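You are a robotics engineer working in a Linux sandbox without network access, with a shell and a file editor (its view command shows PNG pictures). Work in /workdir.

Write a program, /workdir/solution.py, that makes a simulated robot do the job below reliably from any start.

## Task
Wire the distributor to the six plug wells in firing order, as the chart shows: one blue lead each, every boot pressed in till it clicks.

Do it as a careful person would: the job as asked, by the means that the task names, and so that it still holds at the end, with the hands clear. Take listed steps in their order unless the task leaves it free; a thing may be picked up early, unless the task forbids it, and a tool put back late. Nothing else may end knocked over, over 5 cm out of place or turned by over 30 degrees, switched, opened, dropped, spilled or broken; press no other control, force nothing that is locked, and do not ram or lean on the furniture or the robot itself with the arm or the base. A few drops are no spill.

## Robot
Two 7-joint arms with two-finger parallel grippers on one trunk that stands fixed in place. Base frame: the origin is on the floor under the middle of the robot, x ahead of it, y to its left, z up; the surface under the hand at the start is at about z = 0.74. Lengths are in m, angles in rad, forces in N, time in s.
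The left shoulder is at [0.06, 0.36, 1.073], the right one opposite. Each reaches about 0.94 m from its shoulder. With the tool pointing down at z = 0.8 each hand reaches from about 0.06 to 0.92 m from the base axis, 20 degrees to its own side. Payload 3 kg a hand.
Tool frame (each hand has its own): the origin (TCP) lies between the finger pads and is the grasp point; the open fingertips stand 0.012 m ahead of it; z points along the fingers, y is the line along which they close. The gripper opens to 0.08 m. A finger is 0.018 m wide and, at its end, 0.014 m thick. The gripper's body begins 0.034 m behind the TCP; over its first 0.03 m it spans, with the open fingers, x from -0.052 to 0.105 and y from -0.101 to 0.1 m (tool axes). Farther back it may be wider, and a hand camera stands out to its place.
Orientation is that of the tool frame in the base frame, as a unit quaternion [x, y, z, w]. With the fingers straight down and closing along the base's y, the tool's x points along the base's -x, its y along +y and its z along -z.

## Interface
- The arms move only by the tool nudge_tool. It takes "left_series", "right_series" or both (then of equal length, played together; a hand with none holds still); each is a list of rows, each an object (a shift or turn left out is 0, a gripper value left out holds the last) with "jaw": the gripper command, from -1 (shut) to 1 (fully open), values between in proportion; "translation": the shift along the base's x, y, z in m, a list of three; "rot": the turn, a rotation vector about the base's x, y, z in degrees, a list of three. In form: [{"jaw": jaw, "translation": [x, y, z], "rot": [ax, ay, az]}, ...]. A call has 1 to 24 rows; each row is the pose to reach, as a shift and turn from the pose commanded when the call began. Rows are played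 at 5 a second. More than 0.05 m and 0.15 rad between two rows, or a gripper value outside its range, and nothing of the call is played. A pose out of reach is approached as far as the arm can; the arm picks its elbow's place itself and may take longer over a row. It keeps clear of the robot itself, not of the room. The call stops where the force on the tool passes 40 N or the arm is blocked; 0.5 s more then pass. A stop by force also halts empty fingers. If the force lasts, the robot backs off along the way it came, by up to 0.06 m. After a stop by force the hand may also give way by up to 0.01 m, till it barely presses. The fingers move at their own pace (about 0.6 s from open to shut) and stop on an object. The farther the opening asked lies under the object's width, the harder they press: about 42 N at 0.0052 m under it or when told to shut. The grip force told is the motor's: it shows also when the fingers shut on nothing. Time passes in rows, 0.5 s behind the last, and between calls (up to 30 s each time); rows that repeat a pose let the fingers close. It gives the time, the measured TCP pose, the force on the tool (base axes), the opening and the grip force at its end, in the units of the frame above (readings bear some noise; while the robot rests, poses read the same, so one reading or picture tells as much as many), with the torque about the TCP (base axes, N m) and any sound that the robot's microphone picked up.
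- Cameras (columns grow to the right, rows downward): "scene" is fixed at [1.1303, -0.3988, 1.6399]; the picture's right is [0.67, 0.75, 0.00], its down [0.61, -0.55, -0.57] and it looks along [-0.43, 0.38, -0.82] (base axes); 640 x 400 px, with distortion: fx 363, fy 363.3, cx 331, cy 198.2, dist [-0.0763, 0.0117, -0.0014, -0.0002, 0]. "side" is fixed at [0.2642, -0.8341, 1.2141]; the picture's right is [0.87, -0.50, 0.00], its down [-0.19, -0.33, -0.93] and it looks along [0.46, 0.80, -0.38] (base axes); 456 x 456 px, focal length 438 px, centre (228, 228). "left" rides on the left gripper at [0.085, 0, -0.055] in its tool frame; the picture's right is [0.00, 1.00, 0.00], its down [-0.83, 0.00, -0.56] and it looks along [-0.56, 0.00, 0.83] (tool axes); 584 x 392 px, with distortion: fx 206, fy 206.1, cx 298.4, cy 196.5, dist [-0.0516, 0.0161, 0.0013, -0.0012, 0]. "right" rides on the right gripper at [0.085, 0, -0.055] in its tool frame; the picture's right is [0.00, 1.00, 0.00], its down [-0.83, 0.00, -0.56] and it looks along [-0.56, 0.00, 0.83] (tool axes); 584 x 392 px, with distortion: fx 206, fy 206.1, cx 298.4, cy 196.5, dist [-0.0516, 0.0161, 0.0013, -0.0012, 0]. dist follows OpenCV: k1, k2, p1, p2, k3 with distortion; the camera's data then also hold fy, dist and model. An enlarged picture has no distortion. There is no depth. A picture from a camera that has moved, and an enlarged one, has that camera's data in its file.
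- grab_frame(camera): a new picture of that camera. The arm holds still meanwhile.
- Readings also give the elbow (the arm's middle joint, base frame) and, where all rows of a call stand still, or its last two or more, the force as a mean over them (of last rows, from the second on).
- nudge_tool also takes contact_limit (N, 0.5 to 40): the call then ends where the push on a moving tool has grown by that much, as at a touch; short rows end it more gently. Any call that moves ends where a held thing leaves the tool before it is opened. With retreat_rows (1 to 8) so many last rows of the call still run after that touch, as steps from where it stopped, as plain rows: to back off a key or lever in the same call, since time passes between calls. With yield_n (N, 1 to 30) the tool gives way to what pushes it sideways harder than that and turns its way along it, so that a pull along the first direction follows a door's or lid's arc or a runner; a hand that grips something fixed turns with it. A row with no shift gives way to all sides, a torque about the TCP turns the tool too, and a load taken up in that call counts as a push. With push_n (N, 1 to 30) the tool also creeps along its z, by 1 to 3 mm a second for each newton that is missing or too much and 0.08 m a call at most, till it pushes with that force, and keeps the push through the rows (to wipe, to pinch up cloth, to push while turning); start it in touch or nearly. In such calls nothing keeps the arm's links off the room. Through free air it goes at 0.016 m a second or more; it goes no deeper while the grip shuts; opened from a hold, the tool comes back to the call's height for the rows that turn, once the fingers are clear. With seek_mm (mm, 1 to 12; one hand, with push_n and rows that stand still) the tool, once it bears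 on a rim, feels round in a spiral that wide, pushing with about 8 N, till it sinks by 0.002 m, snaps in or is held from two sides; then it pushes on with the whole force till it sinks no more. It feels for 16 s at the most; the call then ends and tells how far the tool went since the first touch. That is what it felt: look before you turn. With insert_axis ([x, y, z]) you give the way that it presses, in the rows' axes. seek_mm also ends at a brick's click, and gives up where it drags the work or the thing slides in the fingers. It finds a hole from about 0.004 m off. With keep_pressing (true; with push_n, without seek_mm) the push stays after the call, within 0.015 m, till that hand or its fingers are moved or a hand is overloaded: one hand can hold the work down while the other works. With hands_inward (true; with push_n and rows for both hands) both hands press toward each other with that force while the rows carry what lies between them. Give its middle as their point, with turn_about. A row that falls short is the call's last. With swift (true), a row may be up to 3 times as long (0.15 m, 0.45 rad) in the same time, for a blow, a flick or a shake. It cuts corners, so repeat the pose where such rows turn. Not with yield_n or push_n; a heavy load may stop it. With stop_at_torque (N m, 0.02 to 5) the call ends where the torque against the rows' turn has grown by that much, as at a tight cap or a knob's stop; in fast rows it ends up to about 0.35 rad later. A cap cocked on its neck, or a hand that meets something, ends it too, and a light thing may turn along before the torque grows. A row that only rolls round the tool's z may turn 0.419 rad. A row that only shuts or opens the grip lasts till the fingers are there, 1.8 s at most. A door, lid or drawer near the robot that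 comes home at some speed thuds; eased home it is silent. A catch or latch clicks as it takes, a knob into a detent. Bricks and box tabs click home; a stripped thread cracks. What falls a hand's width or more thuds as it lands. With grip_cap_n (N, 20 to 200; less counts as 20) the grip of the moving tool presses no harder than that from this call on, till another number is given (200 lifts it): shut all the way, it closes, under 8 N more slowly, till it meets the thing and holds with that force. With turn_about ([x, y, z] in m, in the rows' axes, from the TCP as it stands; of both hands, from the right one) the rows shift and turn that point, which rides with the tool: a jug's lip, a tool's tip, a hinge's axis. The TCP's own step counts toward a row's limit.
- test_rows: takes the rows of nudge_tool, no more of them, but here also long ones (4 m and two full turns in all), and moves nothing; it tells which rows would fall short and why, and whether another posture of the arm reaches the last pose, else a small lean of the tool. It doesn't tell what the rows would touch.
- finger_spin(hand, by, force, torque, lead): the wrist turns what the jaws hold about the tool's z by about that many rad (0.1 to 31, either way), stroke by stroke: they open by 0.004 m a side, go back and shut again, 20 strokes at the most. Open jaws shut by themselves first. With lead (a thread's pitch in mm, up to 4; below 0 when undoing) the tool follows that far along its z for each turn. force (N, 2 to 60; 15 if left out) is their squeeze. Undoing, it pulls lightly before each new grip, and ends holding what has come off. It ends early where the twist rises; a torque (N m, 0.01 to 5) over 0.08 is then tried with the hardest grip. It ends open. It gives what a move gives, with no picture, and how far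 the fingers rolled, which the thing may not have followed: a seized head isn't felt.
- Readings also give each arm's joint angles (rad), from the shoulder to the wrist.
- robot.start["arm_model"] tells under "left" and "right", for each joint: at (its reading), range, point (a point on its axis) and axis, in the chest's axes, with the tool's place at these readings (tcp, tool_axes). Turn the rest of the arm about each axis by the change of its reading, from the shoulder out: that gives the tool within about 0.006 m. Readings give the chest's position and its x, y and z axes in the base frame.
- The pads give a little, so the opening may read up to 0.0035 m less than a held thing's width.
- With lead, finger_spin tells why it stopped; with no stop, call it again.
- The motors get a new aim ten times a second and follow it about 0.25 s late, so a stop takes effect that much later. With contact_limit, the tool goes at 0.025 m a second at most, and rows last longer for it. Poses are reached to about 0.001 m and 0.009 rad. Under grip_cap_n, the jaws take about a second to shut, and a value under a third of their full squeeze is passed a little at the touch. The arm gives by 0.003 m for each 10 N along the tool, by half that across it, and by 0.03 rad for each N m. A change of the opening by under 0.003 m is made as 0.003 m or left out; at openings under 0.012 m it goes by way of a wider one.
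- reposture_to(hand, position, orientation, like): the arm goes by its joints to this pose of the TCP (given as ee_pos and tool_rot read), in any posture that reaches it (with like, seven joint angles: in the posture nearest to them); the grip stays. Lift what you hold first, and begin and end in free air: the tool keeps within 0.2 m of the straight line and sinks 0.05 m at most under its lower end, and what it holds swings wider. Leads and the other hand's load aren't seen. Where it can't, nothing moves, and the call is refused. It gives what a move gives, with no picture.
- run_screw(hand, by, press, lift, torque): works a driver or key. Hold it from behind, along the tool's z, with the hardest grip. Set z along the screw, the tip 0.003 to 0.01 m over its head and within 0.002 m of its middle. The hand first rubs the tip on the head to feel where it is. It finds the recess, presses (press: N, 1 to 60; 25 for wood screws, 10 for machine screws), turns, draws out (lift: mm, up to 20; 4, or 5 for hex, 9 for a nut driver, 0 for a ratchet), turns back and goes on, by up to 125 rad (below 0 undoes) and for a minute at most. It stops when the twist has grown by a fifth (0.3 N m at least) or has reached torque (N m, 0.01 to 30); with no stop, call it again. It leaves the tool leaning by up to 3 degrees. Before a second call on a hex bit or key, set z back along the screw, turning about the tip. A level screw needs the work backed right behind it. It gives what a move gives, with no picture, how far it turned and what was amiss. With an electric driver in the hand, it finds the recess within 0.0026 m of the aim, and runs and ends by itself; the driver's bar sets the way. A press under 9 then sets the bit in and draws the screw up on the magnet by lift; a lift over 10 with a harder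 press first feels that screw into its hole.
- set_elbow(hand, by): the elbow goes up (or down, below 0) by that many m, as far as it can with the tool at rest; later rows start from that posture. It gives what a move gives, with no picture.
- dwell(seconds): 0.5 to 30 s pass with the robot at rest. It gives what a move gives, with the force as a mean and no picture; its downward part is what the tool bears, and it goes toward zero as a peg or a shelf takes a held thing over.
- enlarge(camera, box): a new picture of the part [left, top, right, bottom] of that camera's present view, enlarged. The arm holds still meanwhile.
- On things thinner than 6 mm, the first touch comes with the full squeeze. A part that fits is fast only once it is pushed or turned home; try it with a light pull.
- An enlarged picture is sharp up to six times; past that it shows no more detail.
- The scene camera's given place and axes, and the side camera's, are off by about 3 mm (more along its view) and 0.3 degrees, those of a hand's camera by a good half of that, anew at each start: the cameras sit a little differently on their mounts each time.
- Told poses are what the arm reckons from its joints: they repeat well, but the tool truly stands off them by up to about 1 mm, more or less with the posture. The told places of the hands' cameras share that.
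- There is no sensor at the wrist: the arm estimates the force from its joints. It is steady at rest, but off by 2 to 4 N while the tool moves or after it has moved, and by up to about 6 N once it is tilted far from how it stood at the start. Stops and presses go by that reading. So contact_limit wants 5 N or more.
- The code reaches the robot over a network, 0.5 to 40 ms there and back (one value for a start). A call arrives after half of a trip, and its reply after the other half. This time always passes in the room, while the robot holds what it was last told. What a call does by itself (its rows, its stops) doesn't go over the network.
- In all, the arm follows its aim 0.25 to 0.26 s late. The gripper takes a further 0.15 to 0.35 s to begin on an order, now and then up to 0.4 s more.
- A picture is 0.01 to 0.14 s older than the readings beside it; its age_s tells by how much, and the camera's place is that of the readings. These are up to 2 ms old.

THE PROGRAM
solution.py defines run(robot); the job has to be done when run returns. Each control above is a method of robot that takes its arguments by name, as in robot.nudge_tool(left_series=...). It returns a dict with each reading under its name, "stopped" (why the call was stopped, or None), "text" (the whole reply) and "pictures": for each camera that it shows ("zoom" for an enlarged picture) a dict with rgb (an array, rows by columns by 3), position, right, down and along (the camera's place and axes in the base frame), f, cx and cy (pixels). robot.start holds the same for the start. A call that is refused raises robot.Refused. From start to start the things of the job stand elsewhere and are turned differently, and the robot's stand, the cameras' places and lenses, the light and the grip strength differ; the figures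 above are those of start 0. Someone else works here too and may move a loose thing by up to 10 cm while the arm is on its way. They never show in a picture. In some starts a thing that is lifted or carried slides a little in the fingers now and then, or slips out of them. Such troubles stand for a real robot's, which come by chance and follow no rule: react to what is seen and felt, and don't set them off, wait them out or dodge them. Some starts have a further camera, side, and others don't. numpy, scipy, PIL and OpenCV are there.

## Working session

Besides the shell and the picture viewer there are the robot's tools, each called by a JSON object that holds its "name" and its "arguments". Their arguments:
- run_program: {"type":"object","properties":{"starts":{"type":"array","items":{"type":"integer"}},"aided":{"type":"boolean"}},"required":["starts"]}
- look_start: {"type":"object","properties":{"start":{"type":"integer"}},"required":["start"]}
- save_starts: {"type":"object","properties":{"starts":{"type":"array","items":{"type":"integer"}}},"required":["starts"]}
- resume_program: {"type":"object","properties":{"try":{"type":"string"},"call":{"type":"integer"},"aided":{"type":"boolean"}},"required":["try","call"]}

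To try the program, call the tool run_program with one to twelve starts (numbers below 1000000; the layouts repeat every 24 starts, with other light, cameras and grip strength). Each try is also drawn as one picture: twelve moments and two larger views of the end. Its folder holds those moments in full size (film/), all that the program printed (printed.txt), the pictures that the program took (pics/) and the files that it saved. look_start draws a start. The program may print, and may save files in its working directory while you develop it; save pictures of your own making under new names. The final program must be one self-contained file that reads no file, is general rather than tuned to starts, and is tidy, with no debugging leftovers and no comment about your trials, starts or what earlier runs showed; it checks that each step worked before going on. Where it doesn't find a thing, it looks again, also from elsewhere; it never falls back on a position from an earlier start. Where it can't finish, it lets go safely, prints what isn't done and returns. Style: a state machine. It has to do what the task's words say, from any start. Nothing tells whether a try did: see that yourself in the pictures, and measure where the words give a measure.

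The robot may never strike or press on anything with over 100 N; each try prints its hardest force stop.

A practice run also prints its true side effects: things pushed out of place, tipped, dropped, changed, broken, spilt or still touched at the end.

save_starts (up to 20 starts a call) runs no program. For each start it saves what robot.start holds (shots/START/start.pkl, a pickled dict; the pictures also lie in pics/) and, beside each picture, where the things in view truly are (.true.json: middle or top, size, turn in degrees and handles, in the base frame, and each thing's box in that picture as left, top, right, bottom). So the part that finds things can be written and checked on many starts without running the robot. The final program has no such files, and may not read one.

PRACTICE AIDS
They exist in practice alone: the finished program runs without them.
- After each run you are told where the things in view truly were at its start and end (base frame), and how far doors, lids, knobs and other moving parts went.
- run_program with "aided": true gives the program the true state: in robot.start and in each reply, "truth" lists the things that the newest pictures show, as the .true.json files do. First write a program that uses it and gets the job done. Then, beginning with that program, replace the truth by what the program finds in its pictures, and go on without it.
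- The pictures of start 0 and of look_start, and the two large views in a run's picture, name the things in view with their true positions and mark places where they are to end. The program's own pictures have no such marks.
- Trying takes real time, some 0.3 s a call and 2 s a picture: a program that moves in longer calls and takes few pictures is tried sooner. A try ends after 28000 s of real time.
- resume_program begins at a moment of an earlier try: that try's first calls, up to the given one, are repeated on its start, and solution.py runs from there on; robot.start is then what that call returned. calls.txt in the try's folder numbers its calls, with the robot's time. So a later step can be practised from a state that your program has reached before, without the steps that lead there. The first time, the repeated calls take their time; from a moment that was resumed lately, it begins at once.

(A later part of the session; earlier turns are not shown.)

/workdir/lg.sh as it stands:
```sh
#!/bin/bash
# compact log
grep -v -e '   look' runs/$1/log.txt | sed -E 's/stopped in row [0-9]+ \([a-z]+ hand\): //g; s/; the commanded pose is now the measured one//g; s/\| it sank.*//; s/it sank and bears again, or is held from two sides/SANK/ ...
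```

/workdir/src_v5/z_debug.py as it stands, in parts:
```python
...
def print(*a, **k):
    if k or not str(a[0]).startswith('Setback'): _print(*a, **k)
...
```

{"name": "run_program", "arguments": {"starts": [100,101,102,103,104,105,106,107,108,109,110,111]}}

```text
start 100: the program ran to its end; ended at 475 s after 300 calls; force stops 0; side effects: none; picture: runs/034_start100/film.png
truly, at the start (base frame, m): ignition lead middle [0.592, -0.164, 0.745]; lead boot middle [0.443, -0.142, 0.749], turned -96.0 degrees; lead boot middle [0.742, -0.173, 0.749], turned -96.0 degrees; ignition lead middle [0.595, -0.251, 0.745]; lead boot middle [0.445, -0.263, 0.749], turned -83.0 degrees; lead boot middle [0.743, -0.226, 0.749], turned -83.0 degrees; ignition lead middle [0.666, -0.36, 0.745]; lead boot middle [0.517, -0.337, 0.749], turned -96.0 degrees; lead boot middle [0.816, -0.37, 0.749], turned -96.0 degrees; ignition lead middle [0.732, 0.211, 0.745]; lead boot middle [0.583, 0.234, 0.749], turned -101.0 degrees; lead boot middle [0.879, 0.178, 0.749], turned -100.0 degrees; ignition lead middle [0.577, 0.276, 0.745]; lead boot middle [0.428, 0.294, 0.749], turned -96.0 degrees; lead boot middle [0.721, 0.236, 0.749], turned -106.0 degrees; ignition lead middle [0.713, 0.313, 0.745]
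truly, at the end (base frame, m): ignition lead middle [0.588, -0.017, 0.924]; lead boot middle [0.57, -0.088, 0.842], turned 0.0 degrees; lead boot middle [0.59, 0.052, 0.854], turned 62.0 degrees; ignition lead middle [0.667, -0.048, 0.929]; lead boot middle [0.69, -0.088, 0.842], turned 0.0 degrees; lead boot middle [0.63, -0.016, 0.854], turned 56.0 degrees; ignition lead middle [0.662, -0.019, 0.922]; lead boot middle [0.63, -0.088, 0.842], turned 0.0 degrees; lead boot middle [0.67, 0.052, 0.854], turned 54.0 degrees; ignition lead middle [0.651, 0.076, 0.919]; lead boot middle [0.69, 0.148, 0.842], turned -179.0 degrees; lead boot middle [0.591, 0.008, 0.854], turned 125.0 degrees; ignition lead middle [0.661, 0.078, 0.919]; lead boot middle [0.63, 0.149, 0.842], turned -179.0 degrees; lead boot middle [0.669, 0.007, 0.854], turned 117.0 degrees; ignition lead middle [0.605, 0.116, 0.929]
All six leads are plugged in.

start 101: the program ran to its end; ended at 455 s after 286 calls; force stops 0; side effects: none; picture: runs/034_start101/film.png
truly, at the start (base frame, m): ignition lead middle [0.574, -0.271, 0.745]; lead boot middle [0.425, -0.249, 0.749], turned -96.0 degrees; lead boot middle [0.725, -0.281, 0.749], turned -96.0 degrees; ignition lead middle [0.575, -0.362, 0.745]; lead boot middle [0.425, -0.354, 0.749], turned -91.0 degrees; lead boot middle [0.726, -0.357, 0.749], turned -91.0 degrees; ignition lead middle [0.599, -0.437, 0.745]; lead boot middle [0.451, -0.41, 0.749], turned -98.0 degrees; lead boot middle [0.749, -0.451, 0.749], turned -98.0 degrees; ignition lead middle [0.603, 0.146, 0.745]; lead boot middle [0.453, 0.137, 0.749], turned -89.0 degrees; lead boot middle [0.754, 0.142, 0.749], turned -89.0 degrees; ignition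 lead middle [0.655, 0.208, 0.745]; lead boot middle [0.505, 0.191, 0.749], turned -86.0 degrees; lead boot middle [0.805, 0.212, 0.749], turned -86.0 degrees; ignition lead middle [0.612, 0.268, 0.745]
truly, at the end (base frame, m): ignition lead middle [0.587, -0.118, 0.924]; lead boot middle [0.57, -0.189, 0.842], turned -1.0 degrees; lead boot middle [0.59, -0.048, 0.854], turned 61.0 degrees; ignition lead middle [0.662, -0.119, 0.922]; lead boot middle [0.63, -0.188, 0.842], turned 0.0 degrees; lead boot middle [0.67, -0.048, 0.854], turned 49.0 degrees; ignition lead middle [0.667, -0.148, 0.929]; lead boot middle [0.69, -0.188, 0.842], turned 0.0 degrees; lead boot middle [0.63, -0.116, 0.854], turned 54.0 degrees; ignition lead middle [0.605, 0.016, 0.929]; lead boot middle [0.57, 0.048, 0.842], turned 179.0 degrees; lead boot middle [0.63, -0.024, 0.854], turned 124.0 degrees; ignition lead middle [0.652, -0.024, 0.919]; lead boot middle [0.69, 0.048, 0.842], turned -175.0 degrees; lead boot middle [0.591, -0.092, 0.854], turned 119.0 degrees; ignition lead middle [0.661, -0.022, 0.919]
All six leads are plugged in.

start 102: the program ran to its end; ended at 537 s after 336 calls; force stops 0; side effects: none; picture: runs/034_start102/film.png
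truly, at the start (base frame, m): ignition lead middle [0.683, -0.132, 0.747]; lead boot middle [0.532, -0.127, 0.749], turned -89.0 degrees; lead boot middle [0.832, -0.115, 0.749], turned -85.0 degrees; ignition lead middle [0.752, -0.145, 0.745]; lead boot middle [0.604, -0.115, 0.749], turned -97.0 degrees; lead boot middle [0.901, -0.172, 0.749], turned -105.0 degrees; ignition lead middle [0.757, -0.302, 0.745]; lead boot middle [0.608, -0.285, 0.749], turned -94.0 degrees; lead boot middle [0.908, -0.307, 0.749], turned -94.0 degrees; ignition lead middle [0.698, 0.271, 0.745]; lead boot middle [0.549, 0.249, 0.749], turned -82.0 degrees; lead boot middle [0.848, 0.273, 0.749], turned -88.0 degrees; ignition lead middle [0.685, 0.34, 0.745]; lead boot middle [0.534, 0.338, 0.749], turned -92.0 degrees; lead boot middle [0.835, 0.33, 0.749], turned -92.0 degrees; ignition lead middle [0.757, 0.449, 0.745]
truly, at the end (base frame, m): ignition lead middle [0.766, 0.002, 0.928]; lead boot middle [0.79, -0.038, 0.842], turned -30.0 degrees; lead boot middle [0.73, 0.034, 0.854], turned 85.0 degrees; ignition lead middle [0.688, 0.033, 0.924]; lead boot middle [0.67, -0.038, 0.842], turned 1.0 degrees; lead boot middle [0.69, 0.102, 0.854], turned 62.0 degrees; ignition lead middle [0.762, 0.032, 0.922]; lead boot middle [0.73, -0.038, 0.842], turned -1.0 degrees; lead boot middle [0.77, 0.103, 0.854], turned 52.0 degrees; ignition lead middle [0.752, 0.125, 0.919]; lead boot middle [0.79, 0.197, 0.842], turned -179.0 degrees; lead boot middle [0.691, 0.058, 0.854], turned 122.0 degrees; ignition lead middle [0.761, 0.128, 0.919]; lead boot middle [0.73, 0.199, 0.842], turned -179.0 degrees; lead boot middle [0.769, 0.057, 0.854], turned 118.0 degrees; ignition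 lead middle [0.706, 0.167, 0.929]
Setback in pick: stopped in row 4 (left hand): the force on the tool changed by as much as was asked; the commanded pose now lies on the row's line, as far along as the tool got
Setback in pick: stopped in row 4 (left hand): the force on the tool changed by as much as was asked; the commanded pose now lies on the row's line, as far along as the tool got
All six leads are plugged in.

start 103: the program ran to its end; ended at 474 s after 298 calls; force stops 0; side effects: none; picture: runs/034_start103/film.png
truly, at the start (base frame, m): ignition lead middle [0.577, -0.325, 0.745]; lead boot middle [0.426, -0.325, 0.749], turned -88.0 degrees; lead boot middle [0.727, -0.312, 0.749], turned -88.0 degrees; ignition lead middle [0.578, -0.402, 0.745]; lead boot middle [0.427, -0.4, 0.749], turned -88.0 degrees; lead boot middle [0.728, -0.391, 0.749], turned -88.0 degrees; ignition lead middle [0.58, -0.503, 0.745]; lead boot middle [0.439, -0.449, 0.749], turned -108.0 degrees; lead boot middle [0.725, -0.544, 0.749], turned -108.0 degrees; ignition lead middle [0.703, 0.101, 0.745]; lead boot middle [0.553, 0.081, 0.749], turned -85.0 degrees; lead boot middle [0.853, 0.107, 0.749], turned -85.0 degrees; ignition lead middle [0.587, 0.138, 0.745]; lead boot middle [0.436, 0.141, 0.749], turned -94.0 degrees; lead boot middle [0.737, 0.122, 0.749], turned -94.0 degrees; ignition lead middle [0.644, 0.239, 0.745]
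truly, at the end (base frame, m): ignition lead middle [0.667, -0.199, 0.929]; lead boot middle [0.69, -0.239, 0.842], turned 0.0 degrees; lead boot middle [0.63, -0.166, 0.854], turned 53.0 degrees; ignition lead middle [0.662, -0.169, 0.922]; lead boot middle [0.63, -0.238, 0.842], turned 0.0 degrees; lead boot middle [0.67, -0.098, 0.854], turned 53.0 degrees; ignition lead middle [0.588, -0.167, 0.924]; lead boot middle [0.57, -0.238, 0.842], turned 2.0 degrees; lead boot middle [0.59, -0.098, 0.854], turned 60.0 degrees; ignition lead middle [0.652, -0.074, 0.919]; lead boot middle [0.69, -0.003, 0.842], turned -178.0 degrees; lead boot middle [0.591, -0.142, 0.854], turned 122.0 degrees; ignition lead middle [0.661, -0.072, 0.919]; lead boot middle [0.63, -0.001, 0.842], turned -180.0 degrees; lead boot middle [0.669, -0.143, 0.854], turned 115.0 degrees; ignition lead middle [0.605, -0.035, 0.929]
All six leads are plugged in.

start 104: the program ran to its end; ended at 452 s after 285 calls; force stops 0; side effects: none; picture: runs/034_start104/film.png
truly, at the start (base frame, m): ignition lead middle [0.573, -0.165, 0.745]; lead boot middle [0.427, -0.129, 0.749], turned -101.0 degrees; lead boot middle [0.722, -0.189, 0.749], turned -101.0 degrees; ignition lead middle [0.604, -0.253, 0.745]; lead boot middle [0.454, -0.251, 0.749], turned -88.0 degrees; lead boot middle [0.754, -0.243, 0.749], turned -88.0 degrees; ignition lead middle [0.607, -0.345, 0.745]; lead boot middle [0.46, -0.378, 0.749], turned -75.0 degrees; lead boot middle [0.751, -0.299, 0.749], turned -75.0 degrees; ignition lead middle [0.577, 0.248, 0.745]; lead boot middle [0.427, 0.262, 0.749], turned -98.0 degrees; lead boot middle [0.726, 0.222, 0.749], turned -98.0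 degrees; ignition lead middle [0.613, 0.31, 0.745]; lead boot middle [0.463, 0.308, 0.749], turned -92.0 degrees; lead boot middle [0.764, 0.299, 0.749], turned -92.0 degrees; ignition lead middle [0.672, 0.36, 0.745]
truly, at the end (base frame, m): ignition lead middle [0.587, -0.018, 0.924]; lead boot middle [0.57, -0.089, 0.842], turned 0.0 degrees; lead boot middle [0.59, 0.052, 0.854], turned 64.0 degrees; ignition lead middle [0.662, -0.019, 0.922]; lead boot middle [0.63, -0.088, 0.842], turned -3.0 degrees; lead boot middle [0.67, 0.052, 0.854], turned 56.0 degrees; ignition lead middle [0.667, -0.05, 0.929]; lead boot middle [0.69, -0.089, 0.842], turned 1.0 degrees; lead boot middle [0.63, -0.016, 0.854], turned 51.0 degrees; ignition lead middle [0.651, 0.076, 0.92]; lead boot middle [0.69, 0.148, 0.842], turned -180.0 degrees; lead boot middle [0.591, 0.008, 0.854], turned 126.0 degrees; ignition lead middle [0.661, 0.078, 0.919]; lead boot middle [0.63, 0.149, 0.842], turned 180.0 degrees; lead boot middle [0.669, 0.007, 0.854], turned 116.0 degrees; ignition lead middle [0.605, 0.116, 0.929]
All six leads are plugged in.

start 105: the program ran to its end; ended at 449 s after 285 calls; force stops 0; side effects: none; picture: runs/034_start105/film.png
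truly, at the start (base frame, m): ignition lead middle [0.523, -0.221, 0.745]; lead boot middle [0.373, -0.232, 0.749], turned -83.0 degrees; lead boot middle [0.671, -0.196, 0.749], turned -83.0 degrees; ignition lead middle [0.581, -0.301, 0.745]; lead boot middle [0.432, -0.324, 0.749], turned -79.0 degrees; lead boot middle [0.728, -0.265, 0.749], turned -79.0 degrees; ignition lead middle [0.512, -0.364, 0.745]; lead boot middle [0.366, -0.329, 0.749], turned -101.0 degrees; lead boot middle [0.661, -0.387, 0.749], turned -101.0 degrees; ignition lead middle [0.468, 0.172, 0.745]; lead boot middle [0.327, 0.118, 0.749], turned -72.0 degrees; lead boot middle [0.613, 0.213, 0.749], turned -72.0 degrees; ignition lead middle [0.577, 0.298, 0.745]; lead boot middle [0.428, 0.28, 0.749], turned -85.0 degrees; lead boot middle [0.728, 0.304, 0.749], turned -85.0 degrees; ignition lead middle [0.473, 0.336, 0.745]
truly, at the end (base frame, m): ignition lead middle [0.562, -0.069, 0.922]; lead boot middle [0.53, -0.138, 0.842], turned 0.0 degrees; lead boot middle [0.57, 0.002, 0.854], turned 55.0 degrees; ignition lead middle [0.488, -0.068, 0.924]; lead boot middle [0.47, -0.139, 0.842], turned 0.0 degrees; lead boot middle [0.49, 0.002, 0.854], turned 65.0 degrees; ignition lead middle [0.567, -0.099, 0.929]; lead boot middle [0.59, -0.139, 0.842], turned -2.0 degrees; lead boot middle [0.53, -0.066, 0.854], turned 57.0 degrees; ignition lead middle [0.551, 0.026, 0.919]; lead boot middle [0.59, 0.098, 0.842], turned -177.0 degrees; lead boot middle [0.491, -0.042, 0.854], turned 122.0 degrees; ignition lead middle [0.562, 0.027, 0.919]; lead boot middle [0.53, 0.098, 0.842], turned -179.0 degrees; lead boot middle [0.569, -0.043, 0.854], turned 113.0 degrees; ignition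 lead middle [0.505, 0.066, 0.929]
All six leads are plugged in.

start 106: the program ran to its end; ended at 476 s after 299 calls; force stops 0; side effects: none; picture: runs/034_start106/film.png
truly, at the start (base frame, m): ignition lead middle [0.551, -0.229, 0.745]; lead boot middle [0.401, -0.21, 0.749], turned -94.0 degrees; lead boot middle [0.702, -0.237, 0.749], turned -96.0 degrees; ignition lead middle [0.6, -0.298, 0.745]; lead boot middle [0.45, -0.294, 0.749], turned -89.0 degrees; lead boot middle [0.751, -0.288, 0.749], turned -89.0 degrees; ignition lead middle [0.683, -0.374, 0.745]; lead boot middle [0.532, -0.373, 0.749], turned -88.0 degrees; lead boot middle [0.833, -0.363, 0.749], turned -88.0 degrees; ignition lead middle [0.722, 0.213, 0.745]; lead boot middle [0.578, 0.17, 0.749], turned -76.0 degrees; lead boot middle [0.87, 0.245, 0.749], turned -76.0 degrees; ignition lead middle [0.652, 0.265, 0.745]; lead boot middle [0.501, 0.262, 0.749], turned -91.0 degrees; lead boot middle [0.802, 0.257, 0.749], turned -91.0 degrees; ignition lead middle [0.631, 0.368, 0.745]
truly, at the end (base frame, m): ignition lead middle [0.588, -0.067, 0.924]; lead boot middle [0.57, -0.138, 0.842], turned 0.0 degrees; lead boot middle [0.59, 0.002, 0.854], turned 62.0 degrees; ignition lead middle [0.662, -0.069, 0.922]; lead boot middle [0.63, -0.138, 0.842], turned 0.0 degrees; lead boot middle [0.67, 0.002, 0.854], turned 51.0 degrees; ignition lead middle [0.667, -0.099, 0.929]; lead boot middle [0.69, -0.138, 0.842], turned 0.0 degrees; lead boot middle [0.63, -0.066, 0.854], turned 54.0 degrees; ignition lead middle [0.651, 0.026, 0.919]; lead boot middle [0.69, 0.098, 0.842], turned -180.0 degrees; lead boot middle [0.591, -0.042,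 0.854], turned 124.0 degrees; ignition lead middle [0.605, 0.066, 0.929]; lead boot middle [0.57, 0.099, 0.842], turned -180.0 degrees; lead boot middle [0.63, 0.026, 0.854], turned 123.0 degrees; ignition lead middle [0.661, 0.027, 0.919]
All six leads are plugged in.

start 107: the program ran to its end; ended at 472 s after 298 calls; force stops 0; side effects: none; picture: runs/034_start107/film.png
truly, at the start (base frame, m): ignition lead middle [0.477, -0.172, 0.745]; lead boot middle [0.326, -0.167, 0.749], turned -89.0 degrees; lead boot middle [0.627, -0.164, 0.749], turned -90.0 degrees; ignition lead middle [0.483, -0.266, 0.745]; lead boot middle [0.333, -0.256, 0.749], turned -91.0 degrees; lead boot middle [0.634, -0.264, 0.749], turned -92.0 degrees; ignition lead middle [0.511, -0.349, 0.745]; lead boot middle [0.361, -0.334, 0.749], turned -93.0 degrees; lead boot middle [0.662, -0.351, 0.749], turned -93.0 degrees; ignition lead middle [0.477, 0.236, 0.749]; lead boot middle [0.327, 0.248, 0.749], turned -97.0 degrees; lead boot middle [0.626, 0.214, 0.75], turned -96.0 degrees; ignition lead middle [0.59, 0.252, 0.744]; lead boot middle [0.443, 0.224, 0.749], turned -82.0 degrees; lead boot middle [0.74, 0.268, 0.749], turned -82.0 degrees; ignition lead middle [0.527, 0.412, 0.745]
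truly, at the end (base frame, m): ignition lead middle [0.562, -0.019, 0.922]; lead boot middle [0.53, -0.088, 0.842], turned 1.0 degrees; lead boot middle [0.57, 0.052, 0.854], turned 48.0 degrees; ignition lead middle [0.568, -0.049, 0.929]; lead boot middle [0.59, -0.089, 0.842], turned 0.0 degrees; lead boot middle [0.53, -0.016, 0.854], turned 54.0 degrees; ignition lead middle [0.488, -0.017, 0.924]; lead boot middle [0.47, -0.088, 0.842], turned 0.0 degrees; lead boot middle [0.49, 0.053, 0.854], turned 64.0 degrees; ignition lead middle [0.506, 0.116, 0.929]; lead boot middle [0.47, 0.149, 0.842], turned 180.0 degrees; lead boot middle [0.529, 0.076, 0.854], turned 124.0 degrees; ignition lead middle [0.552, 0.076, 0.919]; lead boot middle [0.59, 0.148, 0.842], turned -179.0 degrees; lead boot middle [0.491, 0.008, 0.854], turned 125.0 degrees; ignition lead middle [0.561, 0.078, 0.919]
All six leads are plugged in.

start 108: the program ran to its end; ended at 456 s after 286 calls; force stops 0; side effects: none; picture: runs/034_start108/film.png
truly, at the start (base frame, m): ignition lead middle [0.576, -0.281, 0.745]; lead boot middle [0.427, -0.257, 0.749], turned -97.0 degrees; lead boot middle [0.726, -0.292, 0.749], turned -97.0 degrees; ignition lead middle [0.634, -0.359, 0.745]; lead boot middle [0.483, -0.348, 0.749], turned -92.0 degrees; lead boot middle [0.784, -0.356, 0.749], turned -92.0 degrees; ignition lead middle [0.644, -0.422, 0.745]; lead boot middle [0.495, -0.398, 0.749], turned -97.0 degrees; lead boot middle [0.794, -0.433, 0.749], turned -97.0 degrees; ignition lead middle [0.578, 0.13, 0.745]; lead boot middle [0.429, 0.112, 0.749], turned -86.0 degrees; lead boot middle [0.729, 0.136, 0.749], turned -86.0 degrees; ignition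 lead middle [0.706, 0.236, 0.745]; lead boot middle [0.556, 0.222, 0.749], turned -87.0 degrees; lead boot middle [0.856, 0.239, 0.749], turned -87.0 degrees; ignition lead middle [0.695, 0.314, 0.745]
truly, at the end (base frame, m): ignition lead middle [0.662, -0.12, 0.922]; lead boot middle [0.63, -0.188, 0.842], turned 1.0 degrees; lead boot middle [0.67, -0.047, 0.854], turned 39.0 degrees; ignition lead middle [0.588, -0.117, 0.924]; lead boot middle [0.57, -0.188, 0.842], turned -2.0 degrees; lead boot middle [0.59, -0.048, 0.854], turned 61.0 degrees; ignition lead middle [0.667, -0.149, 0.929]; lead boot middle [0.69, -0.189, 0.842], turned -1.0 degrees; lead boot middle [0.63, -0.116, 0.854], turned 58.0 degrees; ignition lead middle [0.651, -0.023, 0.919]; lead boot middle [0.69, 0.048, 0.842], turned 179.0 degrees; lead boot middle [0.591, -0.092, 0.854], turned 131.0 degrees; ignition lead middle [0.605, 0.016, 0.929]; lead boot middle [0.57, 0.049, 0.842], turned 178.0 degrees; lead boot middle [0.629, -0.024, 0.854], turned 129.0 degrees; ignition lead middle [0.662, -0.023, 0.919]
All six leads are plugged in.

start 109: the program ran to its end; ended at 460 s after 286 calls; force stops 0; side effects: none; picture: runs/034_start109/film.png
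truly, at the start (base frame, m): ignition lead middle [0.675, -0.195, 0.745]; lead boot middle [0.524, -0.208, 0.749], turned -83.0 degrees; lead boot middle [0.823, -0.17, 0.749], turned -83.0 degrees; ignition lead middle [0.694, -0.248, 0.745]; lead boot middle [0.543, -0.255, 0.749], turned -85.0 degrees; lead boot middle [0.843, -0.227, 0.749], turned -85.0 degrees; ignition lead middle [0.731, -0.312, 0.745]; lead boot middle [0.581, -0.304, 0.749], turned -90.0 degrees; lead boot middle [0.882, -0.306, 0.749], turned -90.0 degrees; ignition lead middle [0.67, 0.246, 0.745]; lead boot middle [0.52, 0.256, 0.749], turned -96.0 degrees; lead boot middle [0.819, 0.223, 0.749], turned -96.0 degrees; ignition lead middle [0.636, 0.326, 0.745]; lead boot middle [0.485, 0.329, 0.749], turned -93.0 degrees; lead boot middle [0.786, 0.31, 0.749], turned -93.0 degrees; ignition lead middle [0.703, 0.35, 0.745]
truly, at the end (base frame, m): ignition lead middle [0.639, -0.017, 0.924]; lead boot middle [0.62, -0.088, 0.842], turned -5.0 degrees; lead boot middle [0.64, 0.052, 0.854], turned 67.0 degrees; ignition lead middle [0.718, -0.05, 0.929]; lead boot middle [0.74, -0.089, 0.842], turned 1.0 degrees; lead boot middle [0.68, -0.016, 0.854], turned 52.0 degrees; ignition lead middle [0.713, -0.019, 0.922]; lead boot middle [0.68, -0.088, 0.842], turned 2.0 degrees; lead boot middle [0.72, 0.053, 0.854], turned 49.0 degrees; ignition lead middle [0.699, 0.077, 0.919]; lead boot middle [0.74, 0.148, 0.842], turned 179.0 degrees; lead boot middle [0.641, 0.008, 0.854], turned 127.0 degrees; ignition lead middle [0.712, 0.076, 0.92]; lead boot middle [0.68, 0.149, 0.842], turned -180.0 degrees; lead boot middle [0.72, 0.007, 0.854], turned 115.0 degrees; ignition lead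 middle [0.656, 0.116, 0.929]
All six leads are plugged in.

start 110: the program ran to its end; ended at 491 s after 306 calls; force stops 0; side effects: none; picture: runs/034_start110/film.png
truly, at the start (base frame, m): ignition lead middle [0.505, -0.304, 0.745]; lead boot middle [0.354, -0.3, 0.749], turned -89.0 degrees; lead boot middle [0.655, -0.296, 0.749], turned -89.0 degrees; ignition lead middle [0.544, -0.344, 0.745]; lead boot middle [0.394, -0.335, 0.749], turned -91.0 degrees; lead boot middle [0.695, -0.34, 0.749], turned -91.0 degrees; ignition lead middle [0.581, -0.433, 0.745]; lead boot middle [0.431, -0.45, 0.749], turned -81.0 degrees; lead boot middle [0.728, -0.405, 0.749], turned -81.0 degrees; ignition lead middle [0.512, 0.141, 0.745]; lead boot middle [0.361, 0.138, 0.749], turned -91.0 degrees; lead boot middle [0.662, 0.132, 0.749], turned -91.0 degrees; ignition lead middle [0.475, 0.188, 0.745]; lead boot middle [0.325, 0.186, 0.749], turned -91.0 degrees; lead boot middle [0.626, 0.179, 0.749], turned -91.0 degrees; ignition lead middle [0.604, 0.295, 0.745]
truly, at the end (base frame, m): ignition lead middle [0.567, -0.149, 0.929]; lead boot middle [0.59, -0.189, 0.842], turned 0.0 degrees; lead boot middle [0.53, -0.116, 0.854], turned 52.0 degrees; ignition lead middle [0.487, -0.116, 0.924]; lead boot middle [0.47, -0.188, 0.842], turned -4.0 degrees; lead boot middle [0.49, -0.048, 0.854], turned 88.0 degrees; ignition lead middle [0.562, -0.119, 0.922]; lead boot middle [0.53, -0.188, 0.842], turned 0.0 degrees; lead boot middle [0.57, -0.048, 0.854], turned 50.0 degrees; ignition lead middle [0.553, -0.025, 0.919]; lead boot middle [0.59, 0.047, 0.842], turned -174.0 degrees; lead boot middle [0.491, -0.092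, 0.854], turned 120.0 degrees; ignition lead middle [0.506, 0.016, 0.929]; lead boot middle [0.47, 0.049, 0.842], turned 179.0 degrees; lead boot middle [0.529, -0.024, 0.854], turned 125.0 degrees; ignition lead middle [0.561, -0.02, 0.919]
Setback in plug_tower: the arm fell short
Setback in plug_tower: the arm fell short
Setback in plug_tower: the arm fell short
All six leads are plugged in.

start 111: the program ran to its end; ended at 451 s after 285 calls; force stops 0; side effects: none; picture: runs/034_start111/film.png
truly, at the start (base frame, m): ignition lead middle [0.631, -0.285, 0.745]; lead boot middle [0.481, -0.286, 0.749], turned -87.0 degrees; lead boot middle [0.781, -0.271, 0.749], turned -87.0 degrees; ignition lead middle [0.524, -0.246, 0.745]; lead boot middle [0.379, -0.205, 0.749], turned -103.0 degrees; lead boot middle [0.672, -0.274, 0.749], turned -103.0 degrees; ignition lead middle [0.582, -0.371, 0.745]; lead boot middle [0.432, -0.359, 0.749], turned -92.0 degrees; lead boot middle [0.732, -0.37, 0.749], turned -92.0 degrees; ignition lead middle [0.526, 0.181, 0.745]; lead boot middle [0.376, 0.175, 0.749], turned -90.0 degrees; lead boot middle [0.677, 0.175, 0.749], turned -90.0 degrees; ignition lead middle [0.539, 0.286, 0.745]; lead boot middle [0.389, 0.28, 0.749], turned -90.0 degrees; lead boot middle [0.69, 0.28, 0.749], turned -90.0 degrees; ignition lead middle [0.631, 0.351, 0.745]
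truly, at the end (base frame, m): ignition lead middle [0.537, -0.068, 0.924]; lead boot middle [0.52, -0.139, 0.842], turned -5.0 degrees; lead boot middle [0.54, 0.002, 0.854], turned 67.0 degrees; ignition lead middle [0.617, -0.1, 0.929]; lead boot middle [0.64, -0.139, 0.842], turned 1.0 degrees; lead boot middle [0.58, -0.066, 0.854], turned 51.0 degrees; ignition lead middle [0.612, -0.069, 0.922]; lead boot middle [0.58, -0.139, 0.842], turned 1.0 degrees; lead boot middle [0.62, 0.003, 0.854], turned 50.0 degrees; ignition lead middle [0.555, 0.066, 0.929]; lead boot middle [0.52, 0.099, 0.842], turned -180.0 degrees; lead boot middle [0.58, 0.026, 0.854], turned 125.0 degrees; ignition lead middle [0.611, 0.028, 0.919]; lead boot middle [0.58, 0.099, 0.842], turned -180.0 degrees; lead boot middle [0.619, -0.043, 0.854], turned 115.0 degrees; ignition lead middle [0.601, 0.026, 0.919]
All six leads are plugged in.
```

```bash
cd /workdir && grep -n dwell runs/034_start110/calls.txt | tr '\n' ';'; echo; grep -n dwell runs/034_start102/calls.txt | tr '\n' ';'; echo; ./lg.sh 025_start78 220 | grep -B8 -A12 "SETBACK 197"
```

```text
30:30 49.4 s dwell;73:73 116.9 s dwell;116:116 184.9 s dwell;159:159 252.0 s dwell;202:202 318.8 s dwell;245:245 386.1 s dwell;255:255 404.4 s dwell;257:257 406.7 s dwell;259:259 408.9 s dwell;266:266 425.6 s dwell;
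30:30 50.2 s dwell;73:73 122.1 s dwell;116:116 189.8 s dwell;159:159 257.8 s dwell;198:198 312.5 s dwell;210:210 327.4 s dwell;239:239 381.1 s dwell;296:296 475.5 s dwell;
   grip 187 left 0.025 -> 0.0248 0.1 F [0.3, 0.6, 1.2]
== find_lead lead 6 call 189 t 295
   boot [0.5485 0.2497 0.7472] [-0.99 -0.13  0.06] 0.80
   boot [0.8466 0.2725 0.7484] [0.99 0.07 0.1 ] 0.43
== pick lead 6 call 194 t 298
   plan left [0.5485 0.2497 0.749 ] [-0.99 -0.13  0.  ] 0.80 tcp [0.555  0.2505 0.757 ] z [-0.5  -0.06 -0.87] x [-0.86 -0.11  0.5 ] 0.036
   lying [0.5481 0.2496 0.749 ] [-0.99 -0.14 -0.  ] 0.92 moved [-0.0004 -0.0001  0.    ]
   ! 197 ['l'] the force on the tool changed by as much as was asked; the commanded pose now lies on the row's line, as far along as the tool got the force on the tool changed by as much as was asked; the commanded pose 
   SETBACK 197 the force on the tool changed by as much as was asked; the commanded pose now lies on the row's line, as far along as the tool got {'left': (([0.5657, 0.2519, 0.7757]), 0.0358, [-1.2, -1.5, 1.9]), 'right':
== recover lead 6 call 197 t 303
   grip 199 left 0.0358 -> 0.0358 0.1 F [-0.2, -2.2, 0.5]
== find_lead lead 6 call 201 t 310
   boot [0.5484 0.2501 0.7484] [-0.99 -0.14  0.02] 0.80
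== pick lead 6 call 206 t 313
   plan left [0.5484 0.2501 0.749 ] [-0.99 -0.14  0.  ] 0.80 tcp [0.5549 0.251  0.757 ] z [-0.5  -0.07 -0.87] x [-0.86 -0.12  0.5 ] 0.036
   lying [0.5479 0.2497 0.749 ] [-0.99 -0.14  0.  ] 0.92 moved [-0.0005 -0.0004 -0.    ]
   grip 211 left 0 -> 0.0176 24.6 F [0.5, -0.5, -1.6]
== present lead 6 call 212 t 325
== catch lead 6 call 213 t 329
   boot [ 0.5908 -0.1107  1.0104] [ 0.05 -0.43 -0.9 ] 0.97
   grip 222 right 0 -> 0.018 25.0 F [-0.6, 0.1, 0.3]
```

View /workdir/runs/034_start110/film.png

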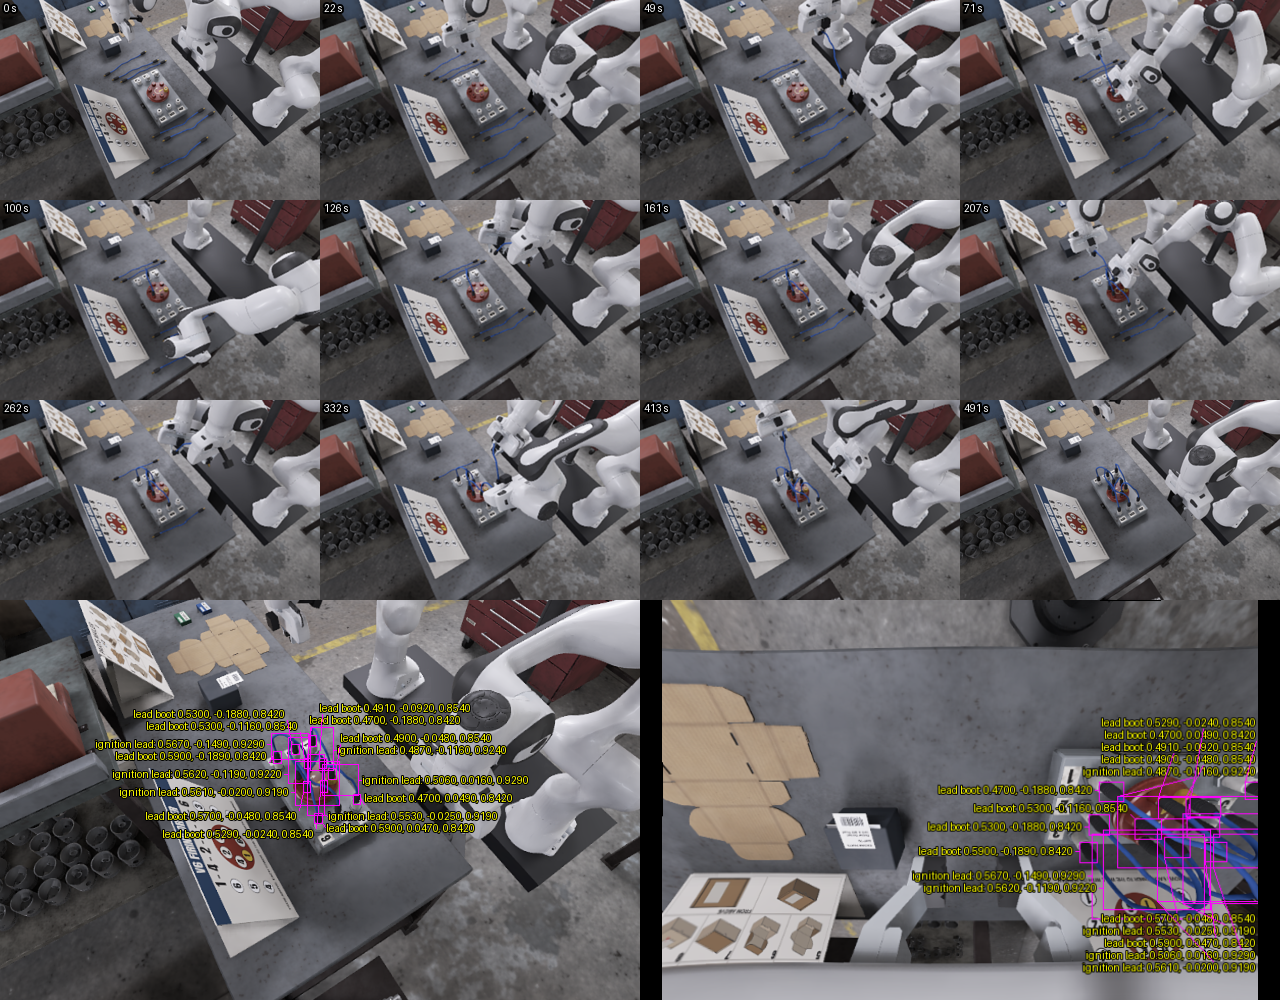

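```bash
cd /workdir && cp sol_final3.py solution.py && cat >> solution.py <<'E'


def run(robot):
    print(robot.start["text"][:1500])
E
sed -n 244,262p runs/034_start110/calls.txt | tr '\n' ';'; grep -h "pressed" runs/025_start86/log.txt | cut -c1-170
```

```text
244 382.1 s nudge_tool;245 386.1 s dwell;246 388.9 s nudge_tool;247 388.9 s enlarge;248 391.2 s nudge_tool;249 391.2 s enlarge;250 394.5 s nudge_tool;251 394.5 s enlarge;252 396.3 s nudge_tool;253 397.8 s nudge_tool;254 403.1 s nudge_tool;255 404.4 s dwell;256 405.4 s nudge_tool;257 406.7 s dwell;258 407.6 s nudge_tool;259 408.9 s dwell;260 410.4 s nudge_tool;261 411.5 s nudge_tool;262 413.3 s nudge_tool;   pressed 48 True bearing -180 tip-socket [-0.0003  0.     -0.0144] F [2.6, 1.6, 1.6] q [-1.438, -0.915, 2.224, 2.166, 0.368, -0.072, 0.803]
   pressed 57 True bearing -89 tip-socket [-0.0008 -0.0002 -0.0132] F [-1.5, 1.0, 1.0] q [0.145, 0.33, -0.023, 2.351, 1.311, 0.915, -2.553]
   pressed 91 True bearing 170 tip-socket [-0.     -0.0007 -0.0137] F [-0.1, 1.3, 0.5] q [-1.501, -0.798, 2.217, 2.416, 0.513, -0.195, 0.667]
   pressed 100 True bearing 90 tip-socket [ 0.0002 -0.0005 -0.0128] F [1.7, 0.7, 2.3] q [0.141, 0.442, 0.255, 2.236, 1.546, 0.803, -2.564]
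   pressed 134 True bearing -180 tip-socket [-0.0006 -0.0002 -0.0135] F [1.6, 0.1, 2.0] q [-1.239, -1.082, 2.14, 2.042, 0.682, 0.106, 0.7]
   pressed 143 True bearing -90 tip-socket [-0.001   0.0003 -0.0129] F [-1.4, 1.1, 2.6] q [0.178, 0.515, -0.157, 2.124, 1.391, 1.194, -2.581]
   pressed 177 True bearing 179 tip-socket [ 0.0003 -0.0006 -0.0139] F [1.3, 0.6, 1.2] q [-1.379, -0.794, 2.192, 2.438, 0.307, -0.244, 0.822]
   pressed 186 True bearing 90 tip-socket [-0.0002 -0.0002 -0.0128] F [1.8, 1.6, 0.5] q [0.232, 0.307, 0.257, 2.402, 1.597, 0.688, -2.553]
   pressed 220 True bearing 179 tip-socket [-0.0006 -0.0001 -0.0139] F [2.3, 0.3, -0.1] q [-1.354, -0.677, 2.164, 2.672, 0.267, -0.391, 0.801]
   pressed 229 True bearing 90 tip-socket [-0.0003 -0.0014 -0.0124] F [2.0, 0.8, 2.1] q [0.241, 0.564, 0.063, 2.051, 1.562, 1.012, -2.552]
   pressed 263 True bearing -170 tip-socket [-0.0004  0.     -0.0135] F [-0.2, -0.3, 1.6] q [-1.107, -0.944, 2.066, 2.293, 0.428, 0.15, 1.03]
   pressed 272 True bearing -90 tip-socket [-0.0008  0.0011 -0.0126] F [-0.3, 1.0, 2.3] q [0.442, 0.321, -0.4, 2.498, 1.489, 1.216, -2.761]
```

{"name": "resume_program", "arguments": {"try": "034_start110", "call": 254}}

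```text
start 110: the program ran to its end; ended at 403 s after 0 calls; force stops 0; side effects: ig lead a is still touched; ig lead b is still touched; picture: runs/035_start110/film.png
truly, at the start (base frame, m): ignition lead middle [0.505, -0.304, 0.745]; lead boot middle [0.354, -0.3, 0.749], turned -89.0 degrees; lead boot middle [0.655, -0.296, 0.749], turned -89.0 degrees; ignition lead middle [0.544, -0.344, 0.745]; lead boot middle [0.394, -0.335, 0.749], turned -91.0 degrees; lead boot middle [0.695, -0.34, 0.749], turned -91.0 degrees; ignition lead middle [0.581, -0.433, 0.745]; lead boot middle [0.431, -0.45, 0.749], turned -81.0 degrees; lead boot middle [0.728, -0.405, 0.749], turned -81.0 degrees; ignition lead middle [0.512, 0.141, 0.745]; lead boot middle [0.361, 0.138, 0.749], turned -91.0 degrees; lead boot middle [0.662, 0.132, 0.749], turned -91.0 degrees; ignition lead middle [0.475, 0.188, 0.745]; lead boot middle [0.325, 0.186, 0.749], turned -91.0 degrees; lead boot middle [0.626, 0.179, 0.749], turned -91.0 degrees; ignition lead middle [0.604, 0.295, 0.745]
truly, at the end (base frame, m): ignition lead middle [0.567, -0.149, 0.929]; lead boot middle [0.59, -0.189, 0.842], turned 0.0 degrees; lead boot middle [0.53, -0.116, 0.854], turned 52.0 degrees; ignition lead middle [0.473, -0.133, 1.14]; lead boot middle [0.5, -0.218, 1.075], turned -5.0 degrees; lead boot middle [0.439, -0.06, 1.061], turned 4.0 degrees; ignition lead middle [0.562, -0.119, 0.922]; lead boot middle [0.53, -0.188, 0.842], turned 0.0 degrees; lead boot middle [0.57, -0.048, 0.854], turned 50.0 degrees; ignition lead middle [0.553, -0.025, 0.919]; lead boot middle [0.59, 0.047, 0.842], turned -174.0 degrees; lead boot middle [0.491, -0.092, 0.854],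 turned 120.0 degrees; ignition lead middle [0.506, 0.016, 0.929]; lead boot middle [0.47, 0.049, 0.842], turned 179.0 degrees; lead boot middle [0.529, -0.024, 0.854], turned 125.0 degrees; ignition lead middle [0.561, -0.02, 0.919]
time_s: 403.1
left_ee_pos: [0.4325, -0.0594, 1.0662]
left_tool_rot: [0.061, 0.914, -0.025, 0.401]
left_contact_force: [-0.5, 1.5, 0.9]
left_ft_torque: [-0.04, 0.13, -0.15]
left_opening: 0.0178
left_finger_force: 37.9
left_joint angles: [-1.07, -0.543, 1.972, 1.833, 2.847, -0.572, -1.97]
left_elbow: [0.035, 0.1561, 1.327]
left hand out of reach, approached as far as the arm can: row 11 (row 11: joint 5, 6 at its end (1 is at the shoulder); short by 0.005 m and 0.035 rad)
right_ee_pos: [0.4997, -0.227, 1.0834]
right_tool_rot: [0.625, -0.623, -0.332, -0.333]
right_contact_force: [0.0, -1.2, 1.3]
right_ft_torque: [-0.04, -0.28, 0.09]
right_opening: 0.0174
right_finger_force: 37.7
right_joint angles: [0.354, -0.251, -0.365, 2.447, 0.997, 1.185, -2.101]
right_elbow: [0.0669, -0.389, 1.398]
left joints allow a turn about the tool's z of: [1.745, -4.014]
right joints allow a turn about the tool's z of: [4.189, -1.571]
chest position: [0.0001, 0.0003, 1.073]
chest axes: [[1.0, -0.0001, 0.0001], [0.0001, 1.0, -0.0002], [-0.0001, 0.0002, 1.0]]
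```

```bash
cd /workdir && cp sol_final3.py solution.py && cmp solution.py runs/034_start100/solution.py && echo same
```

```text
same
```

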